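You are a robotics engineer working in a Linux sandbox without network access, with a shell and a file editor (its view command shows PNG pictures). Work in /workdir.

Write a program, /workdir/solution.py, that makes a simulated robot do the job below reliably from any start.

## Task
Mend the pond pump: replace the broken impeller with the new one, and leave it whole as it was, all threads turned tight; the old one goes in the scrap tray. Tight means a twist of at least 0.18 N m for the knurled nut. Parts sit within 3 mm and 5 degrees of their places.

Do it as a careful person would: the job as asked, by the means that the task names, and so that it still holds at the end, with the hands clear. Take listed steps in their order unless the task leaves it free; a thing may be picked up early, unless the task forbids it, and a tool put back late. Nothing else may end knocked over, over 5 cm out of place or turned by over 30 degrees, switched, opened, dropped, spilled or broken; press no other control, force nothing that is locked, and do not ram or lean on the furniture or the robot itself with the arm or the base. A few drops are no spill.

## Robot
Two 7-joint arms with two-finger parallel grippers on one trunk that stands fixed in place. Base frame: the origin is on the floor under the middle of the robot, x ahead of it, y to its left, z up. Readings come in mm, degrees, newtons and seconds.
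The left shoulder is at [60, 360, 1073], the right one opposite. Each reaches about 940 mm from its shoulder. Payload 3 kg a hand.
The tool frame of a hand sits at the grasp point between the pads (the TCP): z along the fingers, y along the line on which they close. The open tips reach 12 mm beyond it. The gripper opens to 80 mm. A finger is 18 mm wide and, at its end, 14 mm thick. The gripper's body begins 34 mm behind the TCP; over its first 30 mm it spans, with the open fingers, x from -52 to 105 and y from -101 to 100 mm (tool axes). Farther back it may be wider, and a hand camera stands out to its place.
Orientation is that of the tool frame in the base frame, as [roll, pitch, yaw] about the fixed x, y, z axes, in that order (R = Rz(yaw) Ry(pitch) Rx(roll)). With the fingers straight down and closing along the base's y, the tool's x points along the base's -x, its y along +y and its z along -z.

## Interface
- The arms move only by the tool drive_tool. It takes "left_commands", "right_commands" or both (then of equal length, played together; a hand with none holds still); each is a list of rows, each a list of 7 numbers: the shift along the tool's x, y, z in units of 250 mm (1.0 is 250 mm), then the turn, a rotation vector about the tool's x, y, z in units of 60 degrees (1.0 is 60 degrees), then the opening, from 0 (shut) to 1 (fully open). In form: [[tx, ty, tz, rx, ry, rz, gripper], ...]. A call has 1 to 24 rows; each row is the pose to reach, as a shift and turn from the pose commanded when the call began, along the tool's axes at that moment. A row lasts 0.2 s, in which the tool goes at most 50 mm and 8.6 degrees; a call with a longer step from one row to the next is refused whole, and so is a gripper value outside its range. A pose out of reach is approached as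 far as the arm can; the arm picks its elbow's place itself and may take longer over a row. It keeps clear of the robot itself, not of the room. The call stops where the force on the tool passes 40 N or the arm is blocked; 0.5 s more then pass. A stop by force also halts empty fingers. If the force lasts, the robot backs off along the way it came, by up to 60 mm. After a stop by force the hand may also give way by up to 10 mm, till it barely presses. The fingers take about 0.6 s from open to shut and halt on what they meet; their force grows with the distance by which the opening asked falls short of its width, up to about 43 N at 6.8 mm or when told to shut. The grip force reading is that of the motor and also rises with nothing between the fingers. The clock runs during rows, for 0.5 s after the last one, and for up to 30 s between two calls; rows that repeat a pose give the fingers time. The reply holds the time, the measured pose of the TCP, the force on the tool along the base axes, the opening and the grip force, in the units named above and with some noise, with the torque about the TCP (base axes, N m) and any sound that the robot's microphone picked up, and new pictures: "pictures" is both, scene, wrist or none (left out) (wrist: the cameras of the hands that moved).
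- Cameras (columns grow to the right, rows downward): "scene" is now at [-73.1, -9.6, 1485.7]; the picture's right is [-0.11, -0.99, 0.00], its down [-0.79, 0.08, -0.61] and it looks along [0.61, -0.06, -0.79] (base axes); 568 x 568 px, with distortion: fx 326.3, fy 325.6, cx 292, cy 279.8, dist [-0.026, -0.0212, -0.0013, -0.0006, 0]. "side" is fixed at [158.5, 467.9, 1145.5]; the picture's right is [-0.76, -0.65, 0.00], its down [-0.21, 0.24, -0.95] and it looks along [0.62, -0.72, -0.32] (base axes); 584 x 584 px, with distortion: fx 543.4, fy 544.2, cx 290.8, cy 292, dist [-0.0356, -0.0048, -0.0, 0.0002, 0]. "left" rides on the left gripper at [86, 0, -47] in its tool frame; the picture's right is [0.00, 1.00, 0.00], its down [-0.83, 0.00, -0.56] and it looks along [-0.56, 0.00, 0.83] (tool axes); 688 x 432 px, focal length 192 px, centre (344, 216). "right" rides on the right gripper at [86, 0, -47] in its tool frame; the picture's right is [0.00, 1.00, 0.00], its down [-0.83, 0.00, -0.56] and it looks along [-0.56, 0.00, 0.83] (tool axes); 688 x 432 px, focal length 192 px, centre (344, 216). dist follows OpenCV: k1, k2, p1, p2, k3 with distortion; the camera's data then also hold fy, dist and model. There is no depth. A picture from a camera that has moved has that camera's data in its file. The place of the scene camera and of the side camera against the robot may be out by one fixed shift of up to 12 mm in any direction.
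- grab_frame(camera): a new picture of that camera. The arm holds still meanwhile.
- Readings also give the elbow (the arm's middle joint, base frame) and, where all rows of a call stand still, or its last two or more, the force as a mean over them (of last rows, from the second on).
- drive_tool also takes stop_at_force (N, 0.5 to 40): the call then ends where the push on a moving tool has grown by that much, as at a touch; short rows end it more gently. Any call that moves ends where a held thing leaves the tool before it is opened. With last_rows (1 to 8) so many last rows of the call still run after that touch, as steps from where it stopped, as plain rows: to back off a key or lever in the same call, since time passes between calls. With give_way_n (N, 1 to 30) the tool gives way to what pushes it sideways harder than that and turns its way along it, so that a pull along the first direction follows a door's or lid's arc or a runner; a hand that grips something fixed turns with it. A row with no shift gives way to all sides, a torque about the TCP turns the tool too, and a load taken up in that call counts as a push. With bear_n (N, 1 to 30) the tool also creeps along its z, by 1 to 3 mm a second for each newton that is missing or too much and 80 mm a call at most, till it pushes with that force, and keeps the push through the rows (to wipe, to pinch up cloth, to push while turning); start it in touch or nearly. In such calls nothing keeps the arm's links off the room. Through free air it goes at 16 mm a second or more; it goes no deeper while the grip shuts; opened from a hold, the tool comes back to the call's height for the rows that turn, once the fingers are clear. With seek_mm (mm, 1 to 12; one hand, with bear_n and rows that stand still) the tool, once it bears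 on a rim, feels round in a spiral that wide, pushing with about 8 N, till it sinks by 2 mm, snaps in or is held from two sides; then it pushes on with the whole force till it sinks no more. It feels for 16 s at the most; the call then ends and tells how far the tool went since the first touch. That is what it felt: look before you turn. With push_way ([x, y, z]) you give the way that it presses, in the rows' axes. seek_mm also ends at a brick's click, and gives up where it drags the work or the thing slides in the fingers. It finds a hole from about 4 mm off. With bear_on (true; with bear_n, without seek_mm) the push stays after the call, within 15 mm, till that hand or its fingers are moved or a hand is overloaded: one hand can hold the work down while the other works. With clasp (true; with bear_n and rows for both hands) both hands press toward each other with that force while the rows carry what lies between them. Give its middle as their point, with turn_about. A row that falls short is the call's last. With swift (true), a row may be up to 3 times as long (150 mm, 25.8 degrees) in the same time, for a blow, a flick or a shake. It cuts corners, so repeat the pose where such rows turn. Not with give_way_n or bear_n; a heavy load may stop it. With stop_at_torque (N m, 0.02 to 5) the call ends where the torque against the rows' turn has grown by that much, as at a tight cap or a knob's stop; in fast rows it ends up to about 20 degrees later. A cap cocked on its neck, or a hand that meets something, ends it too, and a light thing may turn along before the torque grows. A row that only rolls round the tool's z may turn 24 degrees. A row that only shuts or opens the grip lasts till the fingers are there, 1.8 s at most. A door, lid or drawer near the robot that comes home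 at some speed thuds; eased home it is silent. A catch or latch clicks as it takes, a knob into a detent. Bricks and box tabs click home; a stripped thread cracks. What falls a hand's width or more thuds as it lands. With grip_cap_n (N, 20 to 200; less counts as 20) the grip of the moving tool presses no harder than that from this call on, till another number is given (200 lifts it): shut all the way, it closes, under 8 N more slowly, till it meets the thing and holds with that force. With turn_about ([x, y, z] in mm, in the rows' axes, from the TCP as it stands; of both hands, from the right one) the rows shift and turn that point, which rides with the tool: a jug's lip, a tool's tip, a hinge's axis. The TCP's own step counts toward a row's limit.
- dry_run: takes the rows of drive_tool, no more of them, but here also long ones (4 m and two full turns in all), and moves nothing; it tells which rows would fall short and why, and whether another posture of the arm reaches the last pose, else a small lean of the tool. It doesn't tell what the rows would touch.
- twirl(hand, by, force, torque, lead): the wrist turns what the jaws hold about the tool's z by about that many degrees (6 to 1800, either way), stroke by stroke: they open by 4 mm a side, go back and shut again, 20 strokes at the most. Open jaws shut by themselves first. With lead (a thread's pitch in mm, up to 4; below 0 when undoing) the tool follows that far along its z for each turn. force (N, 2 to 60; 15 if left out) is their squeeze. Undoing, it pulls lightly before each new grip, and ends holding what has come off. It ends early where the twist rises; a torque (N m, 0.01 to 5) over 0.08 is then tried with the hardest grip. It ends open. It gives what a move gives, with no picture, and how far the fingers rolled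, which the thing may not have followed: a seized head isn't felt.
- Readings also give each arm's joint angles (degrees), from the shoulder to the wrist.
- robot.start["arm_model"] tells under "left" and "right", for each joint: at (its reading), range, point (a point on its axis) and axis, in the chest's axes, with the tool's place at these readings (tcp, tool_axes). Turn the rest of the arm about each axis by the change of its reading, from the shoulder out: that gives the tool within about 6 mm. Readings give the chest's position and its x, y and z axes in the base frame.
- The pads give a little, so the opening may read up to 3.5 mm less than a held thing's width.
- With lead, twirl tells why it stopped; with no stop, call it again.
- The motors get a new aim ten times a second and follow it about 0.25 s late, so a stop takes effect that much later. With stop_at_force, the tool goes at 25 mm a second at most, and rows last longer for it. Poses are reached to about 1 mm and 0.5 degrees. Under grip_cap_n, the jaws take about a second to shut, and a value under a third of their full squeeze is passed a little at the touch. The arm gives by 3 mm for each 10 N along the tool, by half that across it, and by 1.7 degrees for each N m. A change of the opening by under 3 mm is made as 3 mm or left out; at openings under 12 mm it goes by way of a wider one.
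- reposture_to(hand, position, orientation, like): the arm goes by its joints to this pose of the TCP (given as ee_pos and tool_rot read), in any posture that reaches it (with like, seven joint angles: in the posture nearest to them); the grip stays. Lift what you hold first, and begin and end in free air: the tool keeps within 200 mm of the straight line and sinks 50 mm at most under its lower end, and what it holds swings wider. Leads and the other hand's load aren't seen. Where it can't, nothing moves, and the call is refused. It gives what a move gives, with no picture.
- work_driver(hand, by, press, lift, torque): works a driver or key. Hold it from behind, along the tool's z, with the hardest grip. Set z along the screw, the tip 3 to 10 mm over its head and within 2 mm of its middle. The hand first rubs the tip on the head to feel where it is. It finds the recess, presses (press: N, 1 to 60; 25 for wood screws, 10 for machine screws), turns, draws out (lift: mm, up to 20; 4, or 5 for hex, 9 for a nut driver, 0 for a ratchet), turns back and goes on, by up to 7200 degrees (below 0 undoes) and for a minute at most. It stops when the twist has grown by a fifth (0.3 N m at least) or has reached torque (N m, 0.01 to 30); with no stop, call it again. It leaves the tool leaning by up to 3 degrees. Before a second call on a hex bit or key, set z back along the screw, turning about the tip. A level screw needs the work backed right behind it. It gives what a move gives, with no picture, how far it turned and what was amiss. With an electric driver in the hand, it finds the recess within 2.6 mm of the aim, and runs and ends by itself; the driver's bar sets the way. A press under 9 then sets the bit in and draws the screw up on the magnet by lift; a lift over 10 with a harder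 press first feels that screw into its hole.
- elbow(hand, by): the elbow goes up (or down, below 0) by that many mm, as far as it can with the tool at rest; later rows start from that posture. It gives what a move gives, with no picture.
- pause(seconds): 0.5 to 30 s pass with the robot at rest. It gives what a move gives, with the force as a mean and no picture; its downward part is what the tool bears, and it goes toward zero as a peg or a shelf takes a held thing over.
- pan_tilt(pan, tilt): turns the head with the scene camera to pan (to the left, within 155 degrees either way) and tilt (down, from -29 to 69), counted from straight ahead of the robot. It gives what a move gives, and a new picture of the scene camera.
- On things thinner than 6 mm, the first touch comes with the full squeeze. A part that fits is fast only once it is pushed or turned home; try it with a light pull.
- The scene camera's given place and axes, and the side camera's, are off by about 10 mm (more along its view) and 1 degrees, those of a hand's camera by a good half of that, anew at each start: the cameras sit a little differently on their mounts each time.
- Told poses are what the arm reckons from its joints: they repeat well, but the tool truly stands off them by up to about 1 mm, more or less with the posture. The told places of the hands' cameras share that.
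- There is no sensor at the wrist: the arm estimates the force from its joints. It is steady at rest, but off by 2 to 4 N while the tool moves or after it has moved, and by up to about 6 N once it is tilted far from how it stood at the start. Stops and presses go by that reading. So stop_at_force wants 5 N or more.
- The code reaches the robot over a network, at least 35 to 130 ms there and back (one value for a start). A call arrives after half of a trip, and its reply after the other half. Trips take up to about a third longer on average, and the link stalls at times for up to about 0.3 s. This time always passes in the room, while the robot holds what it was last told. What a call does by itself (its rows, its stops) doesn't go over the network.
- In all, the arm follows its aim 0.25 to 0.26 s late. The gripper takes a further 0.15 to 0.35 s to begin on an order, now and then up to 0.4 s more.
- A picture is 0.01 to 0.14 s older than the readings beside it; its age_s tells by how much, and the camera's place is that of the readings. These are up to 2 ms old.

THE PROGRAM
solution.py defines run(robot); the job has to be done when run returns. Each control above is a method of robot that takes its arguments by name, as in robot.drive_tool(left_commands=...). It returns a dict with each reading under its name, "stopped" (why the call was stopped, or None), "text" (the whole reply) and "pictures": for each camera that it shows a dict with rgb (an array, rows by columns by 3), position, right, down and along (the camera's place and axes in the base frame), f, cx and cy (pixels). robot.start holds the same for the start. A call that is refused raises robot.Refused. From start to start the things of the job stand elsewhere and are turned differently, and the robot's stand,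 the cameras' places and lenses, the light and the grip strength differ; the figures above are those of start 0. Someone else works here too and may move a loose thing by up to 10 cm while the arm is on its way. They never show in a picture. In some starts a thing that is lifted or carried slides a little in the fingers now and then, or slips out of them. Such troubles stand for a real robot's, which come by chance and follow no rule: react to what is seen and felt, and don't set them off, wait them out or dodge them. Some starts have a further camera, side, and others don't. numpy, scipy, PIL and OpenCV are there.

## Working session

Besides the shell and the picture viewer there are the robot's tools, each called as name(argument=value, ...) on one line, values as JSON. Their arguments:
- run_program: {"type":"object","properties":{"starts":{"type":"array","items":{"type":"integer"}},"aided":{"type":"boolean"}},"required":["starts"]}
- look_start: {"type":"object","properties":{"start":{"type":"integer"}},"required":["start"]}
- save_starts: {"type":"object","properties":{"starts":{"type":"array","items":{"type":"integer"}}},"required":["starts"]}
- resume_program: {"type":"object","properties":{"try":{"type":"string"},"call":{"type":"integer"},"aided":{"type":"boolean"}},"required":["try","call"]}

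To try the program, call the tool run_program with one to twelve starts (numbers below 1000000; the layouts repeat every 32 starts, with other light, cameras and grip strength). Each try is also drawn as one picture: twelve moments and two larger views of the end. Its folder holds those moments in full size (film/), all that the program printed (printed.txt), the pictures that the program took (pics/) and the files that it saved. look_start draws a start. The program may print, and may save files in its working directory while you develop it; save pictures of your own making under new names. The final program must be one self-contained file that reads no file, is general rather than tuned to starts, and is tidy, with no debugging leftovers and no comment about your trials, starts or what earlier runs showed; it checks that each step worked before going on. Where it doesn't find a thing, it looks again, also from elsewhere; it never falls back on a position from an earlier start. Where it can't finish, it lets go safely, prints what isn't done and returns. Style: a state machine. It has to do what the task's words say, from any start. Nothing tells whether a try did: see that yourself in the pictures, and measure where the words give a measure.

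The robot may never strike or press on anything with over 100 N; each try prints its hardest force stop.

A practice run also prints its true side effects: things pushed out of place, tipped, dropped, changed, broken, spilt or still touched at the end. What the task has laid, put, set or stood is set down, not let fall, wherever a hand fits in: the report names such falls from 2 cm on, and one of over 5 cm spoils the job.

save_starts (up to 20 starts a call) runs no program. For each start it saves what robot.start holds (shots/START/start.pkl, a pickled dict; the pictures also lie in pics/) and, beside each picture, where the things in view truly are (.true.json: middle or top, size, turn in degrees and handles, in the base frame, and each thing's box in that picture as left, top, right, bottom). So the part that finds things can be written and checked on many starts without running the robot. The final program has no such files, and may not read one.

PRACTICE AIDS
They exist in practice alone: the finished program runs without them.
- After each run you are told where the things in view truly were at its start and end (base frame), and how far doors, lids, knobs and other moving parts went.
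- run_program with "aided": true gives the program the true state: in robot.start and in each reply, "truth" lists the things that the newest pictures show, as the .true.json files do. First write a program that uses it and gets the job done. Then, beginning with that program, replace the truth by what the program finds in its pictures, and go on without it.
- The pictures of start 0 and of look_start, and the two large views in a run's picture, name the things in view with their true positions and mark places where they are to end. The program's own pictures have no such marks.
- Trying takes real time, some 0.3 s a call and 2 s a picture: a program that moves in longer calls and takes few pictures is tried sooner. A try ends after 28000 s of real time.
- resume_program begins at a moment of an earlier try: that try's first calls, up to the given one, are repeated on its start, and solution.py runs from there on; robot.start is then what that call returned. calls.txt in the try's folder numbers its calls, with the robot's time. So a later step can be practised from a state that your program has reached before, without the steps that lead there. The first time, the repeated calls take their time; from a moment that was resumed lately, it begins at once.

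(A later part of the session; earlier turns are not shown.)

```bash
cd /workdir && (python3 fake.py "range(32,64)" 0.2 > /tmp/f1.txt & python3 fake.py "range(64,96)" 0.2 > /tmp/f2.txt; wait); cat /tmp/f1.txt /tmp/f2.txt | cut -c1-160 | uniq | grep -v "slipped out\|not where it was" > /tmp/f.txt; grep -c " OK " /tmp/f.txt; awk '/^[0-9]/{p=($2=="FAIL")} p' /tmp/f.txt | head -70; grep -v "^[0-9]\|(slip\|(moved" /tmp/f.txt | sed 's/ *//' | sort | uniq -c | sort -rn | head -40; grep -o "cpu [0-9]*" /tmp/f.txt | sort -k2 -n | tail -3
```

```text
21
32 FAIL 312 calls 86 pics 651s cpu 7
      (slip cage to [ 692.8 -514.8  740.  -165.6    0. ]) @cage_off.put.bring_over.travel
      hand hits cage @free_hand.jaws
      hand hits cover @nuts_off.unscrew.reach_round_nut.reach_round.creep
      hand hits cover @nuts_off.unscrew.stroke
      hand hits cover @nuts_off.unscrew.stroke.jaws
      (moved nut to [ 606.  -426.5  740.   -85.4    0. ]) @nuts_off.put.let_go
      (slip new to [ 707.1   24.8  784.2 -138.1  125. ]) @new_in.install.bring_over.travel
      Trying to seat the new impeller: the fingers missed the new impeller.
      Not done: seat the new impeller; seat the cover; turn the nuts tight; slide the pump back to its place; press the cage on
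33 FAIL 290 calls 71 pics 612s cpu 7
      hand hits cover @nuts_off.unscrew.stroke
      (moved cage to [ 580.6 -167.4  740.   155.     0. ]) @nuts_off.unscrew.stroke
      hand hits cover @nuts_off.unscrew.stroke.jaws
      (slip old to [631.6  21.7 784.2 142.2 125. ]) @old_out.put.bring_over.travel
      Trying to put the broken impeller in the tray: the fingers missed the broken impeller.
      Not done: put the broken impeller in the tray; seat the new impeller; seat the cover; turn the nuts tight; slide the pump back to its place; press the cag
34 FAIL 204 calls 41 pics 436s cpu 4
      (moved new to [650.5 240.4 740.  132.7   0. ]) @survey
      hand hits cover @nuts_off.unscrew.stroke.jaws
      hand hits cover @nuts_off.unscrew.stroke
      (slip nut to [815.8 269.5 756.6 117.3 180. ]) @nuts_off.put.bring_over.travel
      (slip nut to [775.3 370.8 740.    9.4   0. ]) @nuts_off.put.bring_over.travel
      hand hits cover @nuts_off.unscrew.reach_round_nut.reach_round.creep
      (slip old to [645.2 155.4 784.2  41.  125. ]) @old_out.pick.lift.rise
      Trying to put the broken impeller in the tray: the broken impeller is out of reach.
      Not done: put the broken impeller in the tray; seat the new impeller; seat the cover; turn the nuts tight; slide the pump back to its place; press the cag
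35 FAIL 413 calls 118 pics 885s cpu 11
      hand hits cover @nuts_off.unscrew.stroke
      (slip nut to [ 570.2 -292.2  740.    81.5    0. ]) @nuts_off.put.bring_over.travel
      (moved new to [840.6  61.7 740.  -63.8   0. ]) @free_hand.jaws
      hand hits cover @nuts_off.unscrew.reach_round_nut.reach_round.creep
      (slip new to [631.9  45.9 784.2  47.5 125. ]) @new_in.install.bring_over.travel
      (slip new to [634.8  82.  784.2 -12.2 125. ]) @new_in.install.set_aside.put.bring_over.travel
      Trying to seat the new impeller: the new impeller is out of reach.
      Trying to seat the new impeller: the fingers missed the new impeller.
      Not done: seat the new impeller; seat the cover; turn the nuts tight; slide the pump back to its place; press the cage on
38 FAIL 210 calls 42 pics 451s cpu 4
      (slip cage to [ 539.  -373.2  740.   -97.2    0. ]) @cage_off.put.bring_over.travel
      (moved cage to [ 501.9 -367.4  740.  -158.4    0. ]) @pump_near.drag_pump.reach_round.look.travel
      hand hits cover @nuts_off.unscrew.reach_round_nut.reach_round.creep
      hand hits cover @nuts_off.unscrew.stroke
      hand hits cover @nuts_off.unscrew.stroke.jaws
      (slip old to [ 711.8 -147.4  784.2 -167.2  125. ]) @old_out.put.bring_over.travel
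      Trying to put the broken impeller in the tray: the broken impeller is out of reach.
      Not done: put the broken impeller in the tray; seat the new impeller; seat the cover; turn the nuts tight; slide the pump back to its place; press the cag
39 FAIL 354 calls 67 pics 756s cpu 7
      hand hits cover @nuts_off.unscrew.stroke
      (moved cage to [ 801.2 -436.4  740.  -172.7    0. ]) @nuts_off.unscrew.stroke
      (slip nut to [ 736.9 -323.8  756.6   75.5  180. ]) @nuts_off.put.bring_over.travel
      hand hits cover @nuts_off.unscrew.stroke.jaws
      hand hits cover @nuts_on.screw_down.stroke
      hand hits cover @nuts_on.screw_down.final_twist
      hand hits cover @nuts_on.screw_down.final_twist.twist_after_step
      hand hits cage @nuts_on.install.set_aside.pick.reach_round.creep
      hand hits cage @nuts_on.install.set_aside.pick.shut_on.jaws
      (slip nut to [814.9  22.1 756.6  80.6 180. ]) @nuts_on.install.set_aside.put.bring_over.travel
      Trying to turn the nuts tight: the knurled nut is out of reach.
      Not done: turn the nuts tight; slide the pump back to its place; press the cage on
40 FAIL 240 calls 71 pics 502s cpu 5
      hand hits cover @nuts_off.unscrew.stroke
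      (slip nut to [ 723.  -181.2  752.5  168.4   90. ]) @nuts_off.put.bring_over.travel
      (moved new to [ 842.5  129.3  749.6 -167.5   70. ]) @tidy_up.set_aside.pick.shut_on.jaws
      hand hits housing @tidy_up.set_aside.pick.reach_round.creep
      hand hits housing @free_hand.jaws
      Trying to undo the nuts: the fingers missed the knurled nut.
      Not done: undo the nuts; take the cover off; put the broken impeller in the tray; seat the new impeller; seat the cover; turn the nuts tight; slide the pu
41 FAIL 331 calls 83 pics 719s cpu 6
      hand hits cover @nuts_off.unscrew.stroke
      (moved cage to [ 792.2  542.8  740.  -158.3    0. ]) @nuts_off.look_at_pump.look_round.look.travel
     64 hand hits cover @nuts_off.unscrew.stroke
     35 hand hits cover @nuts_off.unscrew.stroke.jaws
     31 hand hits cover @nuts_off.unscrew.reach_round_nut.reach_round.creep
     26 hand hits cover @nuts_on.screw_down.stroke
     26 hand hits cover @nuts_on.screw_down.final_twist
     25 hand hits cover @nuts_on.screw_down.final_twist.twist_after_step
     16 hand hits cover @nuts_on.screw_down.jaws
     13 hand hits cover @nuts_on.screw_down.final_twist.jaws
     13 Not done: seat the new impeller; seat the cover; turn the nuts tight; slide the pump back to its place; press the cage on
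     10 hand hits cover @nuts_on.screw_down.stroke.jaws
     10 Not done: put the broken impeller in the tray; seat the new impeller; seat the cover; turn the nuts tight; slide the pump back to its place; press the cag
      9 Trying to seat the new impeller: the fingers missed the new impeller.
      8 Not done: undo the nuts; take the cover off; put the broken impeller in the tray; seat the new impeller; seat the cover; turn the nuts tight; slide the pu
      8 Not done: turn the nuts tight; slide the pump back to its place; press the cage on
      6 hand hits housing @tidy_up.set_aside.pick.reach_round.creep
      6 hand hits housing @free_hand.jaws
      6 Trying to turn the nuts tight: the fingers missed the knurled nut.
      6 Trying to seat the new impeller: the new impeller is out of reach.
      6 Trying to put the broken impeller in the tray: the fingers missed the broken impeller.
      5 Trying to undo the nuts: the knurled nut is out of reach.
      5 Trying to put the broken impeller in the tray: the broken impeller is out of reach.
      4 hand hits board @new_in.install.set_aside.pick.reach_round.creep
      4 Trying to undo the nuts: the fingers missed the knurled nut.
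      3 hand hits cage @free_hand.jaws
      3 hand hits board @nuts_on.install.set_aside.pick.shut_on.jaws
      3 hand hits board @nuts_on.install.set_aside.pick.reach_round.creep
      3 hand hits board @new_in.install.set_aside.pick.shut_on.jaws
      2 hand hits stud @free_hand
      2 hand hits board @tidy_up.set_aside.pick.reach_round.creep
      2 Trying to turn the nuts tight: the knurled nut is out of reach.
      2 Not done: take the cover off; put the broken impeller in the tray; seat the new impeller; seat the cover; turn the nuts tight; slide the pump back to its 
      1 out of reach @free_hand
      1 nut hits new @nuts_off.put.bring_over.travel
      1 hands near @survey.locate.scan.look_round.look.travel
      1 hands near @survey.locate.examine.scan.look_round.look.travel
      1 hands near @nuts_on.install.set_aside.use.calibrate.look_round.look.travel
      1 hands near @cage_off.pick.reach_round.look.travel
      1 hand hits housing @tidy_up.set_aside.pick.shut_on.jaws
      1 hand hits housing @new_in.install.set_aside.pick.shut_on.jaws
      1 hand hits housing @new_in.install.set_aside.pick.reach_round.creep
cpu 15
cpu 15
cpu 27
```

```bash
cd /workdir && ls && wc -l src/*.py fake.py && cat src/a_motion.py
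```

```text
cal1.py
crop2.py
crops.py
data
dev.py
e1.py
e10.py
e2.py
e3.py
e4.py
e5.py
e6.py
e7.py
e8.py
e9.py
ed.py
fake.py
keep.sh
lg.sh
lib0.py
lib1.py
mont.py
pics
plantest.py
reach.py
runs
shots
solution.py
src
src_v1
src_v2
start0
summ.py
t1.py
t2.py
t3.py
t4.py
t5.py
t6.py
t7.py
vcal.py
vcal2.py
vev.py
vis.py
vt.py
wall.py
zoom.py
  251 src/a_motion.py
  385 src/b_vision.py
  898 src/c_job.py
   77 src/d_dev.py
  159 fake.py
 1770 total
"""Mend the pond pump: open it, swap the impeller, and close it tight again.

Lengths are in mm, angles in degrees, forces in N, all in the robot's base frame.
"""
from dataclasses import dataclass, field, replace
from enum import Enum
from itertools import product

import cv2
import numpy as np
from scipy import ndimage
from scipy.spatial.transform import Rotation

TABLE = 740.0            # height of the table top
DECK = TABLE + 70.0      # top face of the pump housing
CLUTTER = TABLE + 32.0   # top of what else lies on the table
STUD_CIRCLE = 51.0
STUD_TOP = TABLE + 87.0
THREAD = 6.1             # turns of a nut on its stud, of 1 mm each
FINGER_TIP = 12.0        # beyond the TCP
SOFT_GRIP, HARD_GRIP = 20, 200
ALL_ROUND = (-165, -45, 75)   # turns of the hand for looking at a thing from three sides
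UP = np.array([0.0, 0.0, 1.0])


class Setback(Exception):
    """A step did not work; it is worth another try."""


# ---------------------------------------------------------------- geometry

def norm(v):
    return np.linalg.norm(v, axis=-1)


def cos_sin(angle):
    return np.cos(np.radians(angle)), np.sin(np.radians(angle))


def heading(angle):
    return np.stack(cos_sin(angle), -1)


def bearing(v):
    return np.degrees(np.arctan2(v[..., 1], v[..., 0]))


def wrap(angle, period=360.0):
    return (angle + period / 2) % period - period / 2


def joined(vectors, *numbers):
    """Vectors with numbers added at their ends; both may be arrays of such."""
    columns = np.moveaxis(np.asarray(vectors, float), -1, 0)
    return np.stack(np.broadcast_arrays(*columns, *numbers), -1)


def axis_of(stance):
    """A stance is x, y, z, a bearing, and the tilt of an upright axis toward that bearing.

    For a part, the point is the middle of its underside. For a hand it is the TCP, the
    axis runs up along the fingers, and the bearing, its yaw, points away from its camera.
    """
    cos, sin = cos_sin(stance[..., 4])
    return joined(heading(stance[..., 3]) * sin[..., None], cos)


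def tool_axes(pose):
    return Rotation.from_euler('ZY', pose[..., 3:5] + (0, 180), degrees=True)


def raised(pose, by):
    return pose + (0, 0, by, 0, 0)


def drawn_back(pose, by):
    return pose + by * joined(axis_of(pose), 0, 0)


def tip_depth(lean):
    cos, sin = cos_sin(lean)
    return FINGER_TIP * cos + 9 * abs(sin)


def line(start, goal, step=40.0):
    """The rows from one pose to another, within the drive's limits."""
    way = goal - start
    only_spins = norm(way[:2]) < 1e-6 and abs(way[2]) < 1 and start[4] == goal[4] == 0
    rows = np.ceil(max(norm(way[:3]) / step, norm(way[3:]) / (24 if only_spins else 8)) - 1e-6)
    return list(np.linspace(start, goal, int(rows) + 1)[1:])


# ---------------------------------------------------------------- moving

class Arm:
    """Drives one arm by poses in the base frame."""

    REACH = 698.0   # from shoulder to wrist, nearly stretched

    def __init__(self, robot, side):
        self.robot, self.side, self.reply = robot, side, robot.start
        self.sign = 1 if side == 'left' else -1
        self.shoulder = np.array([60.0, 360.0 * self.sign, 1073.0])
        self.ready, self.resting = self.ahead(570, 20, TABLE + 250), self.ahead(320, 3, TABLE + 320)
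        self.opening = 80.0
        self.mount = None        # the hand camera's offset from its told place
        self.aim = np.zeros(5)   # the pose last commanded
        self.take_stock()

    def reading(self, name):
        return np.array(self.reply[f'{self.side}_{name}'], float)

    @property
    def axes(self):
        return Rotation.from_euler('xyz', self.reading('tool_rot'), degrees=True)

    @property
    def pose(self):
        place = self.reading('ee_pos')
        yaw, lean, _ = (self.axes * tool_axes(np.zeros(5))).as_euler('ZYX', degrees=True)
        middle = np.mean(self.yaw_range(place[:2]))
        return joined(place, middle + wrap(yaw - middle), lean)

    @property
    def gap(self):
        return float(self.reading('finger_gap'))

    @property
    def push(self):
        return self.reading('contact_force')[2]

    @property
    def twist(self):
        return self.reading('wrist_torque')[2]

    @property
    def contorted(self):
        return abs(self.reading('joint angles')[[0, 2, 4]]).max() > 105

    def heard(self, sound):
        return any(text.startswith('heard') and sound in text for text in self.reply['text'].splitlines())

    def ahead(self, distance, inward, z, lean=0.0):
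        """A pose in the plane of the arm, which is turned inward by some angle."""
        yaw = -inward * self.sign
        return joined(self.shoulder[:2] + distance * heading(yaw), z, yaw, lean)

    def outward(self, xy):
        return bearing(xy - self.shoulder[:2])

    def yaw_range(self, xy):
        middle = self.outward(xy) - 45 * self.sign
        return middle - 144, middle + 144

    def slack(self, pose):
        """How much farther the arm could stretch at a pose."""
        axis = axis_of(pose)
        way = pose[..., :3] + 207 * axis - self.shoulder
        return self.REACH - np.hypot((way * axis).sum(-1), norm(np.cross(way, axis)) - 88)

    def drawn_in(self, pose, slack=-5.0):
        """A pose, shifted toward the shoulder if that is needed to leave the arm some slack."""
        for _ in range(3):
            lack = np.minimum(self.slack(pose) - slack, 0)
            pose = pose + lack[..., None] * joined(heading(self.outward(pose[..., :2])), 0, 0, 0)
        return pose

    def nearest_to(self, xy, z):
        """The place next to xy that the upright hand gets to, well clear of the other arm."""
        xy = np.array([max(xy[0], 450), self.sign * max(self.sign * xy[1], -300)])
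        return self.drawn_in(joined(xy, z, 0, 0), 0)[:2]

    def call(self, control, **arguments):
        self.reply = getattr(self.robot, control)(**arguments)
        return self.reply['stopped'] or ('out of reach' if 'out of reach' in self.reply['text'] else None)

    def take_stock(self):
        """Go on from the measured pose, as the robot does after a stop."""
        self.aim, self.aim_axes = self.pose, self.axes

    def play(self, path, picture=False, **options):
        """Go through poses, one a row. Returns why the arm stopped early, if it did."""
        if (self.aim_axes.inv() * tool_axes(self.aim)).magnitude() > 1e-4:
            path = [self.aim] + path
        while path:
            back, rows = self.aim_axes.inv(), []
            for pose in path[:24]:
                spin = self.aim[3] - pose[3]
                if pose[4] == self.aim[4] == 0:
                    turn = spin * UP
                elif abs(spin) < 150:
                    turn = (back * tool_axes(pose)).as_rotvec(degrees=True)
                else:
                    break
                shift = back.apply(pose[:3] - self.aim[:3])
                rows.append(np.r_[shift / 250, turn / 60, self.opening / 80].tolist())
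            goal, path = path[len(rows) - 1], path[len(rows):]
            if picture and not path:
                options['pictures'] = 'wrist'
            stopped = self.call('drive_tool', **{f'{self.side}_commands': rows}, **options)
            if not stopped:
                self.aim, self.aim_axes = goal.copy(), tool_axes(goal)
                continue
            if "row's line" in self.reply['text'] and np.allclose(np.delete(goal - self.aim, 2), 0):
                self.aim = raised(self.aim, self.pose[2] - self.aim[2])
            else:
                self.take_stock()
            return stopped
        return None

    def go(self, goal, step=40.0, wait=0, **options):
        """Go straight to a pose, by at most `step` a row, and stay there for `wait` rows."""
        return self.play(line(self.aim, goal, step) + [goal] * wait, **options)

    def rise(self, by, **options):
        return self.go(raised(self.aim, by), **options)

    def creep(self, goal):
        """Go slowly to a pose, stopping at a touch that a second try feels too."""
        return self.go(goal, step=5, stop_at_force=10) and self.go(goal, step=5, stop_at_force=10)

    def jaws(self, opening, squeeze=HARD_GRIP):
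        self.opening = opening
        self.play([self.aim], grip_cap_n=squeeze)

    def feel_down(self, z, slack):
        """Sink gently to a touch, expected within `slack` of z. Returns how far over z it came."""
        for _ in range(3):
            before = self.pose[2]
            stopped = self.rise(z - slack - 4 - self.aim[2], step=3, stop_at_force=7)
            if not stopped or self.pose[2] < z + slack or self.pose[2] > before - 0.7 or 'left the' in stopped:
                break
        return self.pose[2] - z

    def reckon(self):
        """In free air and at rest: draw the reckoned aim toward the measured pose."""
        error = self.pose - self.aim
        self.aim = self.aim + error * (1, 1, 1, 1, 0) * (1.0 if norm(error) > 2.5 else 0.3)
        self.aim_axes = tool_axes(self.aim)

    def unwind(self, pose):
        """Go to a pose high in the air by the joints, into the plain posture with the elbow on top."""
        like = [float(-self.sign * self.outward(pose[:2])), 10.0, 0.0, 110.0, 0.0, 55.0, 0.0]
        try:
            stopped = self.call('reposture_to', hand=self.side, position=pose[:3].tolist(), like=like,
                                orientation=tool_axes(pose).as_euler('xyz', degrees=True).tolist())
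            self.take_stock()
        except self.robot.Refused:
            stopped = self.go(pose)
        if stopped:
            raise Setback(f'the {self.side} arm is blocked')
```

```bash
cd /workdir && cat src/b_vision.py
```

```text
# ---------------------------------------------------------------- seeing

SCATTER = np.random.default_rng(0).normal(size=(120, 5))


def blur(image, sigma):
    return cv2.GaussianBlur(image, (0, 0), sigma)


def sample(image, pixels):
    """An image's values at pixels of any array shape; zero outside it."""
    flat = pixels.reshape(-1, 2).astype(np.float32)
    block = np.resize(flat, (len(flat) // 1024 + 1, 1024, 2))
    values = cv2.remap(image, block, None, cv2.INTER_LINEAR)
    return values.reshape(block.size // 2, -1)[:len(flat)].reshape(pixels.shape[:-1] + image.shape[2:])


class View:
    """A hand camera's picture, with the camera's place, its edges and its colours."""

    FINGER_TIPS = np.array([0.0, 31.0, 92.0])   # in the camera's told axes

    def __init__(self, picture, mount=None):
        self.focal = picture['f']
        self.centre = np.array([picture['cx'], picture['cy']]) - 0.5
        self.told_place = np.array(picture['position'], float)
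        axes = np.stack([picture['right'], picture['down'], picture['along']], 1)
        self.told_axes = Rotation.from_matrix(axes)
        self.remount(np.zeros(6) if mount is None else mount)

        rgb = blur(np.asarray(picture['rgb'], np.float32), 0.8)
        low, high = np.percentile(rgb.min(2), (75, 92))
        self.rgb = rgb / rgb[(rgb.min(2) >= low) & (rgb.min(2) <= high)].mean(0)
        self.down, self.right = np.gradient(np.sqrt(self.rgb + 0.15), axis=(0, 1))
        xx, yy, xy = [(a * b).mean(2) for a, b in
                      ((self.right, self.right), (self.down, self.down), (self.right, self.down))]
        self.grain = 2.5 * np.sqrt(np.percentile(xx + yy, 35))
        self.busy = np.sqrt(blur(xx + yy, 1.5))
        strength = self.busy ** 2 + self.grain ** 2
        # edges by their doubled angle, whichever side is the darker, and by their signed slope
        self.edges = np.dstack([(xx - yy) / strength, 2 * xy / strength,
                                self.right.mean(2) / np.sqrt(strength), self.down.mean(2) / np.sqrt(strength)])
        self.soft_edges = blur(self.edges, 1.3)

    def remount(self, mount):
        """Allow for the camera's shift and turn on its mount."""
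        self.place = self.told_place + self.told_axes.apply(mount[:3])
        self.axes = (self.told_axes * Rotation.from_rotvec(mount[3:], degrees=True)).as_matrix()
        self.last_row = self.pixel(self.told_place + self.told_axes.apply(self.FINGER_TIPS))[1]

    def pixel(self, points):
        local = (points - self.place) @ self.axes
        return local[..., :2] / np.maximum(local[..., 2:], 1.0) * self.focal + self.centre

    def ground(self, pixels, z):
        """Where the rays through pixels meet the level z."""
        ray = joined((pixels - self.centre) / self.focal, 1.0) @ self.axes.T
        return self.place[:2] + ray[..., :2] * (z - self.place[2]) / np.minimum(ray[..., 2:], -1e-3)

    def tinted(self, tint):
        """Mask of the pixels that have a named look."""
        red, green, blue = colours = np.moveaxis(blur(self.rgb, 1.0) + 0.04, 2, 0)
        darkest, brightest = colours.min(0), colours.max(0)
        return {'green': (green > 1.25 * red) & (green > 1.15 * blue),
                'blue': (blue > 1.7 * red) & (blue > 1.45 * green),
                'red': (red > 1.9 * green) & (red > 1.9 * blue),
                'brown': (red > 1.25 * blue) & (red < 2.1 * green) & (red > green) & (blue < 0.55),
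                'bare': (self.busy < 0.03) & (darkest > 0.4) & (brightest < 1.4 * darkest),
                'dark': (np.maximum(red, green) < 0.4),
                'glinting': (ndimage.maximum_filter(self.busy, 9) > 0.025) & (blur(blue, 3) > 0.14)}[tint]


@dataclass(frozen=True)
class Ring:
    """A circular edge of a figure."""
    radius: float
    height: float
    samples: int
    darker: int = 0    # 1 if it is darker inside than outside
    skip: float = 0.0  # the angle to either side of its near point where it is unclear


class Figure:
    """How a round thing looks, and the means to find it in pictures.

    Its stance is x, y, z of the middle of its underside, the bearing that
    its axis tilts toward, and that tilt.
    """

    def __init__(self, tint, anchor, drums, rings, rests=(0,)):
        self.tint, self.anchor = tint, anchor   # its colour at this height on its axis
        self.drums = drums                      # radius, bottom, top, samples on each flank
        self.rests = rests                      # tilts at which it can lie on a level top
        points = []                             # radius, bearing, height, darker inside, flank
        for ring in rings:
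            angles = np.linspace(ring.skip, 360 - ring.skip, 2 * ring.samples + 1)[1::2]
            points += [(ring.radius, angle, ring.height, ring.darker, 0) for angle in angles]
        for radius, bottom, top, samples in drums:
            for height in np.linspace(bottom, top, samples + 2)[1:-1]:
                points += [(radius, 0, height, 0, flank) for flank in (-1, 1)]
        self.radius, self.angle, self.height, self.darker, self.flank = np.array(points, float).T

    def middle(self, stance):
        return stance[:3] + self.anchor * axis_of(stance)

    def rest_height(self, tilt):
        cos, sin = cos_sin(tilt)
        return np.max([radius * abs(sin) - z * cos for radius, *ends, _ in self.drums for z in ends], 0)

    def outline(self, view, stance):
        """Pixels on its edges, their outward normals, and which of them are in sight."""
        foot, axis = stance[..., None, :3], axis_of(stance)[..., None, :]
        eye_up = ((view.place - foot) * axis).sum(-1)
        front = view.place - foot - eye_up[..., None] * axis
        eye_out = norm(front) + 1e-6
        front = front / eye_out[..., None]
        side = np.cross(axis, front)
        angle = np.radians(self.angle) + self.flank * np.arccos(np.minimum(self.radius / eye_out, 1))
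        cos, sin = np.cos(angle), np.sin(angle)
        outward = cos[..., None] * front + sin[..., None] * side
        points = foot + self.radius[:, None] * outward + self.height[:, None] * axis
        pixels = view.pixel(points)
        along = view.pixel(points + np.where(self.flank[:, None], axis, np.cross(axis, outward))) - pixels
        normals = along[..., ::-1] * (1, -1) / (norm(along)[..., None] + 1e-9)
        normals *= np.sign(((view.pixel(points + outward) - pixels) * normals).sum(-1, keepdims=True))

        seen = (pixels > 2).all(-1) & (pixels < (2 * view.centre[0] - 2, view.last_row)).all(-1)
        seen &= (self.flank == 0) | (eye_out > self.radius)
        x, y = self.radius * cos, self.radius * sin
        nearest = (self.radius ** 2 - x * eye_out) / ((eye_out - x) ** 2 + y ** 2 + 1e-9)
        for radius, bottom, top, _ in self.drums:
            ends = [np.clip((z - self.height) / (eye_up - self.height + 1e-6), 0, 1)
                    for z in (bottom + 0.01, top - 0.01)]
            share = np.clip(nearest, np.minimum(*ends), np.maximum(*ends))
            passes = np.hypot(x + share * (eye_out - x), y - share * y)
            seen &= (ends[0] == ends[1]) | (passes > radius - 1e-4)
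        return pixels, normals, seen

    def score(self, view, stance, soft=False):
        """How well the picture's edges follow its outline: about 1 at best, 0 by chance."""
        pixels, normals, seen = self.outline(view, stance)
        edges = sample(view.soft_edges if soft else view.edges, pixels)
        x, y = np.moveaxis(normals, -1, 0)
        either = edges[..., 0] * (x * x - y * y) + edges[..., 1] * 2 * x * y
        signed = edges[..., 2] * x + edges[..., 3] * y
        votes = np.where(self.darker, self.darker * signed, either).clip(-1, 1)
        return (votes * seen).sum(-1) / np.maximum(seen.sum(-1), 0.45 * len(self.radius))

    def match(self, view, stance, span):
        """The picture's edge points near its outline, with their normals scaled by trust."""
        pixels, normals, seen = self.outline(view, stance)
        steps = np.arange(-span, span + 0.1, 0.25)
        trail = pixels[:, None] + normals[:, None] * steps[:, None]
        slope = (sample(view.right, trail) * normals[:, None, :1]
                 + sample(view.down, trail) * normals[:, None, 1:])
        slope = np.where(self.darker[:, None], self.darker[:, None] * slope.mean(2), norm(slope) / 3 ** 0.5)
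        slope = ndimage.gaussian_filter1d(slope, 2, axis=1, mode='nearest')
        peaks = slope[:, 1:-1] * (slope[:, 1:-1] > np.maximum(slope[:, :-2], slope[:, 2:]))
        best = (peaks * np.exp(-(steps[1:-1] / span) ** 2)).argmax(1)
        rows = np.arange(len(pixels))
        trust = seen * np.clip(peaks[rows, best] / (2 * view.grain), 0, 1)
        return trail[rows, best + 1], normals * trust[:, None]

    def misfits(self, views, stance, matches):
        return np.concatenate([((self.outline(view, stance)[0] - found) * normals).sum(-1)
                               for view, (found, normals) in zip(views, matches)])

    def refine(self, views, stance, leeway):
        """Fit a stance to the edges in views; `leeway` tells how far each of its numbers may be off."""
        leeway, change = np.array(leeway, float), np.zeros(5)
        for spread, soft in ((0.6, True), (0.35, True), (0.2, False), (0.12, False)):
            trials = change + spread * SCATTER * (leeway > 0)
            scores = sum(self.score(view, stance + trials * leeway, soft) for view in views)
            change = trials[np.argsort(scores)[-3:]].mean(0)
        for span in (2.0, 1.75):
            matches = [self.match(view, stance + change * leeway, span) for view in views]
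            change = solve(lambda c: self.misfits(views, stance + c * leeway, matches), change)
        return stance + change * leeway

    def find(self, view, near, within, floors, tilts=(0,), allowed=None, leeway=(3, 3, 0, 15, 0)):
        """Stances on any of some levels that fit the picture, each with its score, the best first."""
        pixels = 2.0 * np.argwhere(view.tinted(self.tint)[:int(view.last_row):2, ::2])[:, ::-1]
        stances = []
        for floor, tilt in product(floors, tilts):
            for turn in range(0, 360, 20 if tilt % 180 else 360):
                stance = np.array([0, 0, floor + self.rest_height(tilt), turn, tilt])
                anchor = self.anchor * axis_of(stance)
                xy = view.ground(pixels, stance[2] + anchor[2])
                xy = xy[norm(xy - near) < within]
                xy = xy[allowed(xy)] if allowed else xy
                stances.append(stance + np.pad(xy - anchor[:2], ((0, 0), (0, 3))))
        stances, found = np.concatenate(stances), []
        batches = np.array_split(stances, len(stances) // 1000 + 1)
        scores = np.concatenate([self.score(view, batch, soft=True) for batch in batches])
        while len(found) < 6 and scores.max(initial=0) > 0.15:
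            stance = stances[scores.argmax()]
            alike = norm(stances[:, :3] - stance[:3]) + 15 * norm(axis_of(stances) - axis_of(stance)) < 9
            scores[alike | (scores < 0.6 * scores.max())] = 0
            stance = self.refine([view], stance, leeway)
            found.append((float(self.score(view, stance)), stance))
        return sorted(found, key=lambda entry: -entry[0])

    def hunt(self, views, near, within, allowed):
        """Like find, but at any height and lying in any way; the view that shows it worst counts half."""
        found = []
        for view in views:
            for _, stance in self.find(view, near, within, (TABLE, DECK), self.rests, allowed):
                ray = self.middle(stance) - view.place
                rises = np.arange(TABLE, DECK + 45, 1.5) + self.rest_height(stance[4]) - stance[2]
                trials = stance + rises[:, None] * joined(ray / ray[2], 0, 0)
                stance = trials[sum(self.score(other, trials, soft=True) for other in views).argmax()]
                stance = self.refine(views, stance, (2, 2, 2, 8, 8 if stance[4] % 180 else 0))
                scores = sorted(self.score(other, stance) for other in views)
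                found.append((np.mean(scores + scores[1:]), stance))
        return sorted((entry for entry in found if allowed(entry[1][:2])), key=lambda entry: -entry[0])


def solve(misfits, guess):
    """Robust least squares for numbers scaled so that their likely size is 1."""
    unit = np.eye(len(guess))
    for _ in range(2):
        base = misfits(guess)
        slopes = np.stack([misfits(guess + 0.01 * step) - base for step in unit], 1) / 0.01
        change = 0 * guess
        for _ in range(8):
            rest = base + slopes @ change
            scale = max(0.7, 1.5 * abs(rest).sum() / (np.count_nonzero(rest) + 1))
            weighted = slopes.T / (1 + (rest / scale) ** 2)
            change = -np.linalg.solve(weighted @ slopes + 0.5 * unit, weighted @ base + 0.5 * guess)
        guess = guess + change
    return guess


def find_turn(views, middle, features):
    """The bearing of three features (figure, height) on the stud circle, and their mean score."""
    turns = np.arange(0, 360, 0.2)
    scores = np.mean([figure.score(view, joined(middle + STUD_CIRCLE * heading(turns + 120 * k), z, 0, 0))
                      for view in views for k, (figure, z) in enumerate(features)], 0)
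    scores = ndimage.gaussian_filter1d(scores, 2.5, mode='wrap')
    return turns[scores.argmax()], scores.max()


def find_mount(figure, sightings, stance, doubt):
    """A camera's shift and turn on its mount, from views of one upright thing and its stance in each.

    The thing truly has the given stance, give or take `doubt` sideways.
    """
    views, stances = zip(*sightings)
    start = np.r_[np.zeros(6), stance]
    leeway, change = np.array([5, 5, 5, 0.6, 0.6, 0.6, doubt, doubt, 0, 0, 0]), np.zeros(11)

    def misfits(change):
        numbers = start + change * leeway
        for view in views:
            view.remount(numbers[:6])
        return figure.misfits(views, numbers[6:], matches)

    for _ in range(3):
        matches = [figure.match(view, seen, 2.5) for view, seen in zip(views, stances)]
        change = solve(misfits, change)
        misfits(change)
        stances = [(start + change * leeway)[6:]] * len(views)
    if np.mean([figure.score(view, stances[0]) for view in views]) < 0.5:
        raise Setback('the views of the pump do not agree')
    return (change * leeway)[:6], stances[0]


class TableMap:
    """Where the table top is, and where it is bare."""

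    CELL = 4.0
    GRID = np.stack(np.meshgrid(np.arange(250, 1100, CELL), np.arange(-900, 1000, CELL)), -1)

    def __init__(self, view, pump):
        patches, _ = ndimage.label(self.from_above(view, 'bare', TABLE))
        nearby = patches[(norm(self.GRID - pump) < 220) & (patches > 0)]
        if len(nearby) < 1500:
            raise Setback('the table is not to be seen')
        bare = (patches == np.bincount(nearby).argmax()).astype(np.uint8)
        top = cv2.fillConvexPoly(np.zeros_like(bare), cv2.convexHull(cv2.findNonZero(bare)), 1)
        self.room = self.CELL * ndimage.distance_transform_edt(bare)
        self.inland = self.CELL * ndimage.distance_transform_edt(top)

    def add(self, view):
        """Take in the wide bare patches that a further view shows close by."""
        close = norm(self.GRID - view.place[:2]) < 1.5 * (view.place[2] - TABLE)
        patches, _ = ndimage.label(self.from_above(view, 'bare', TABLE) & close & (self.inland > 0))
        wide = (patches > 0) & (np.bincount(patches.ravel())[patches] > 1000)
        self.room = self.CELL * ndimage.distance_transform_edt(wide | (self.room > 0))

    def from_above(self, view, tint, z):
        mask = view.tinted(tint)[:int(view.last_row)].astype(np.float32)
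        return sample(mask, view.pixel(joined(self.GRID, z))) > 0.5

    def at(self, layer, xy):
        return sample(layer, (xy - self.GRID[0, 0]) / self.CELL)

    def find_tray(self, view):
        """The middle of the red tray, or None."""
        red = ndimage.binary_closing(self.from_above(view, 'red', TABLE + 18) & (self.inland > 10), iterations=2)
        outlines, _ = cv2.findContours(red.astype(np.uint8), cv2.RETR_EXTERNAL, cv2.CHAIN_APPROX_NONE)
        for outline in sorted(outlines, key=cv2.contourArea, reverse=True):
            middle, sides, _ = cv2.minAreaRect(outline)
            inside = cv2.fillConvexPoly(np.zeros(red.shape, np.uint8), cv2.convexHull(outline), 1)
            if 90 < min(sides) * self.CELL and max(sides) * self.CELL < 210 and red[inside > 0].mean() > 0.5:
                return self.GRID[0, 0] + self.CELL * np.array(middle)
        return None


# ---------------------------------------------------------------- the parts

CAGE_LOOK = Figure('green', 55, [(68.7, 0, 50.5, 4), (15.8, 50.5, 74, 3)],
                   [Ring(68.7, 50.5, 70, skip=60), Ring(15.6, 74, 16)], rests=(0, 15, 35))
COVER_LOOK = Figure('dark', 32, [(63.7, 0, 5.7, 0), (15, 5.7, 32, 3)],
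                    [Ring(63.7, 5.7, 60), Ring(15, 32, 16), Ring(10.6, 32, 30, darker=1)], rests=(0, 15, 35))
HOUSING_LOOK = Figure('dark', 70, [(64.1, 0, 69.7, 0)],
                      [Ring(64.1, 69.7, 60), Ring(32.5, 70.4, 50), Ring(28.5, 70.4, 20)])
NUT_LOOK = Figure('glinting', 12, [(7, 0, 7, 2), (12.5, 7, 16.6, 4)],
                  [Ring(12.5, 16.6, 28), Ring(12.5, 7, 16), Ring(7, 0, 12), Ring(7, 7, 12),
                   Ring(3, 17, 16, darker=1), Ring(3, 0, 12, darker=1)], rests=(0, 47, 90, 180))
NEW_LOOK, OLD_LOOK = (Figure(tint, 55, [(10, 0, 35, 8), (23, 35, 37, 0), (7, 37, 67, 8)],
                             [Ring(10, 0, 16), Ring(23, 37, 36), Ring(7, 67, 16)], rests=(0, 70, 125))
                      for tint in ('blue', 'brown'))
STUD_LOOK = Figure('glinting', 8, [(3, 0, 10.4, 6)], [Ring(2.5, 11, 12), Ring(3.5, 0, 12)])
HOLE_LOOK = Figure('dark', 0, [], [Ring(3.7, 0, 16, darker=1)])


@dataclass(frozen=True)
class Shape:
    """Measures for handling a round part; heights count from its underside."""
    radius: float
    height: float
    grip: float      # height of the TCP in a grip from above
    hold: float      # height of the point to take it by when it lies over
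    width: float     # finger gap in a grip
    opening: float   # finger gap for coming and going
    seat: float      # where its underside lies in the whole pump
    lead_in: float   # how far over its seat it first can touch
    span: float = 0  # finger gap that takes it in however it lies, if there is one


CAGE = Shape(70, 75, 71, 68, 31, 56, TABLE + 62, 42)
COVER = Shape(64, 32, 24, 24, 29, 44, DECK, 21)
NUT = Shape(13, 17, 18, 12, 25, 33, DECK + 6, 11, 37)
IMPELLER = Shape(23, 68, 64, 62, 13, 34, TABLE + 22, 48, 80)


@dataclass(eq=False)
class Part:
    """What is known of one part."""
    name: str
    shape: Shape
    figure: Figure
    where: str = 'pump'        # pump, table, hand, tray or lost
    stance: np.ndarray = None
    spot: np.ndarray = None    # the place on the table that is kept free for it
    bad_grips: list = field(default_factory=list)

    def __post_init__(self):
        self.stance = np.array([0, 0, self.shape.seat, 0, 0], float)

    def moved_to(self, stance):
        """Take on a measured stance; a nearly plumb axis counts as plumb."""
        axis = axis_of(stance)
        tilt = np.degrees(np.arccos(axis[2]))
        plumb = 180.0 * round(tilt / 180)
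        self.stance = joined(stance[:3], bearing(axis), tilt if abs(tilt - plumb) > 6 else plumb)

    @property
    def xy(self):
        return self.figure.middle(self.stance)[:2]

    @property
    def floor(self):
        return self.stance[2] - self.figure.rest_height(self.stance[4])

    def bulk(self, stance):
        """Upright cylinders (x, y, radius, top) that enclose it at a stance."""
        cos, sin = np.abs(cos_sin(stance[4]))
        for radius, bottom, top, _ in self.figure.drums:
            x, y, z = stance[:3] + (bottom + top) / 2 * axis_of(stance)
            half = (top - bottom) / 2
            yield x, y, np.hypot(radius, half * sin) + 1, z + half * cos + radius * sin + 1
```

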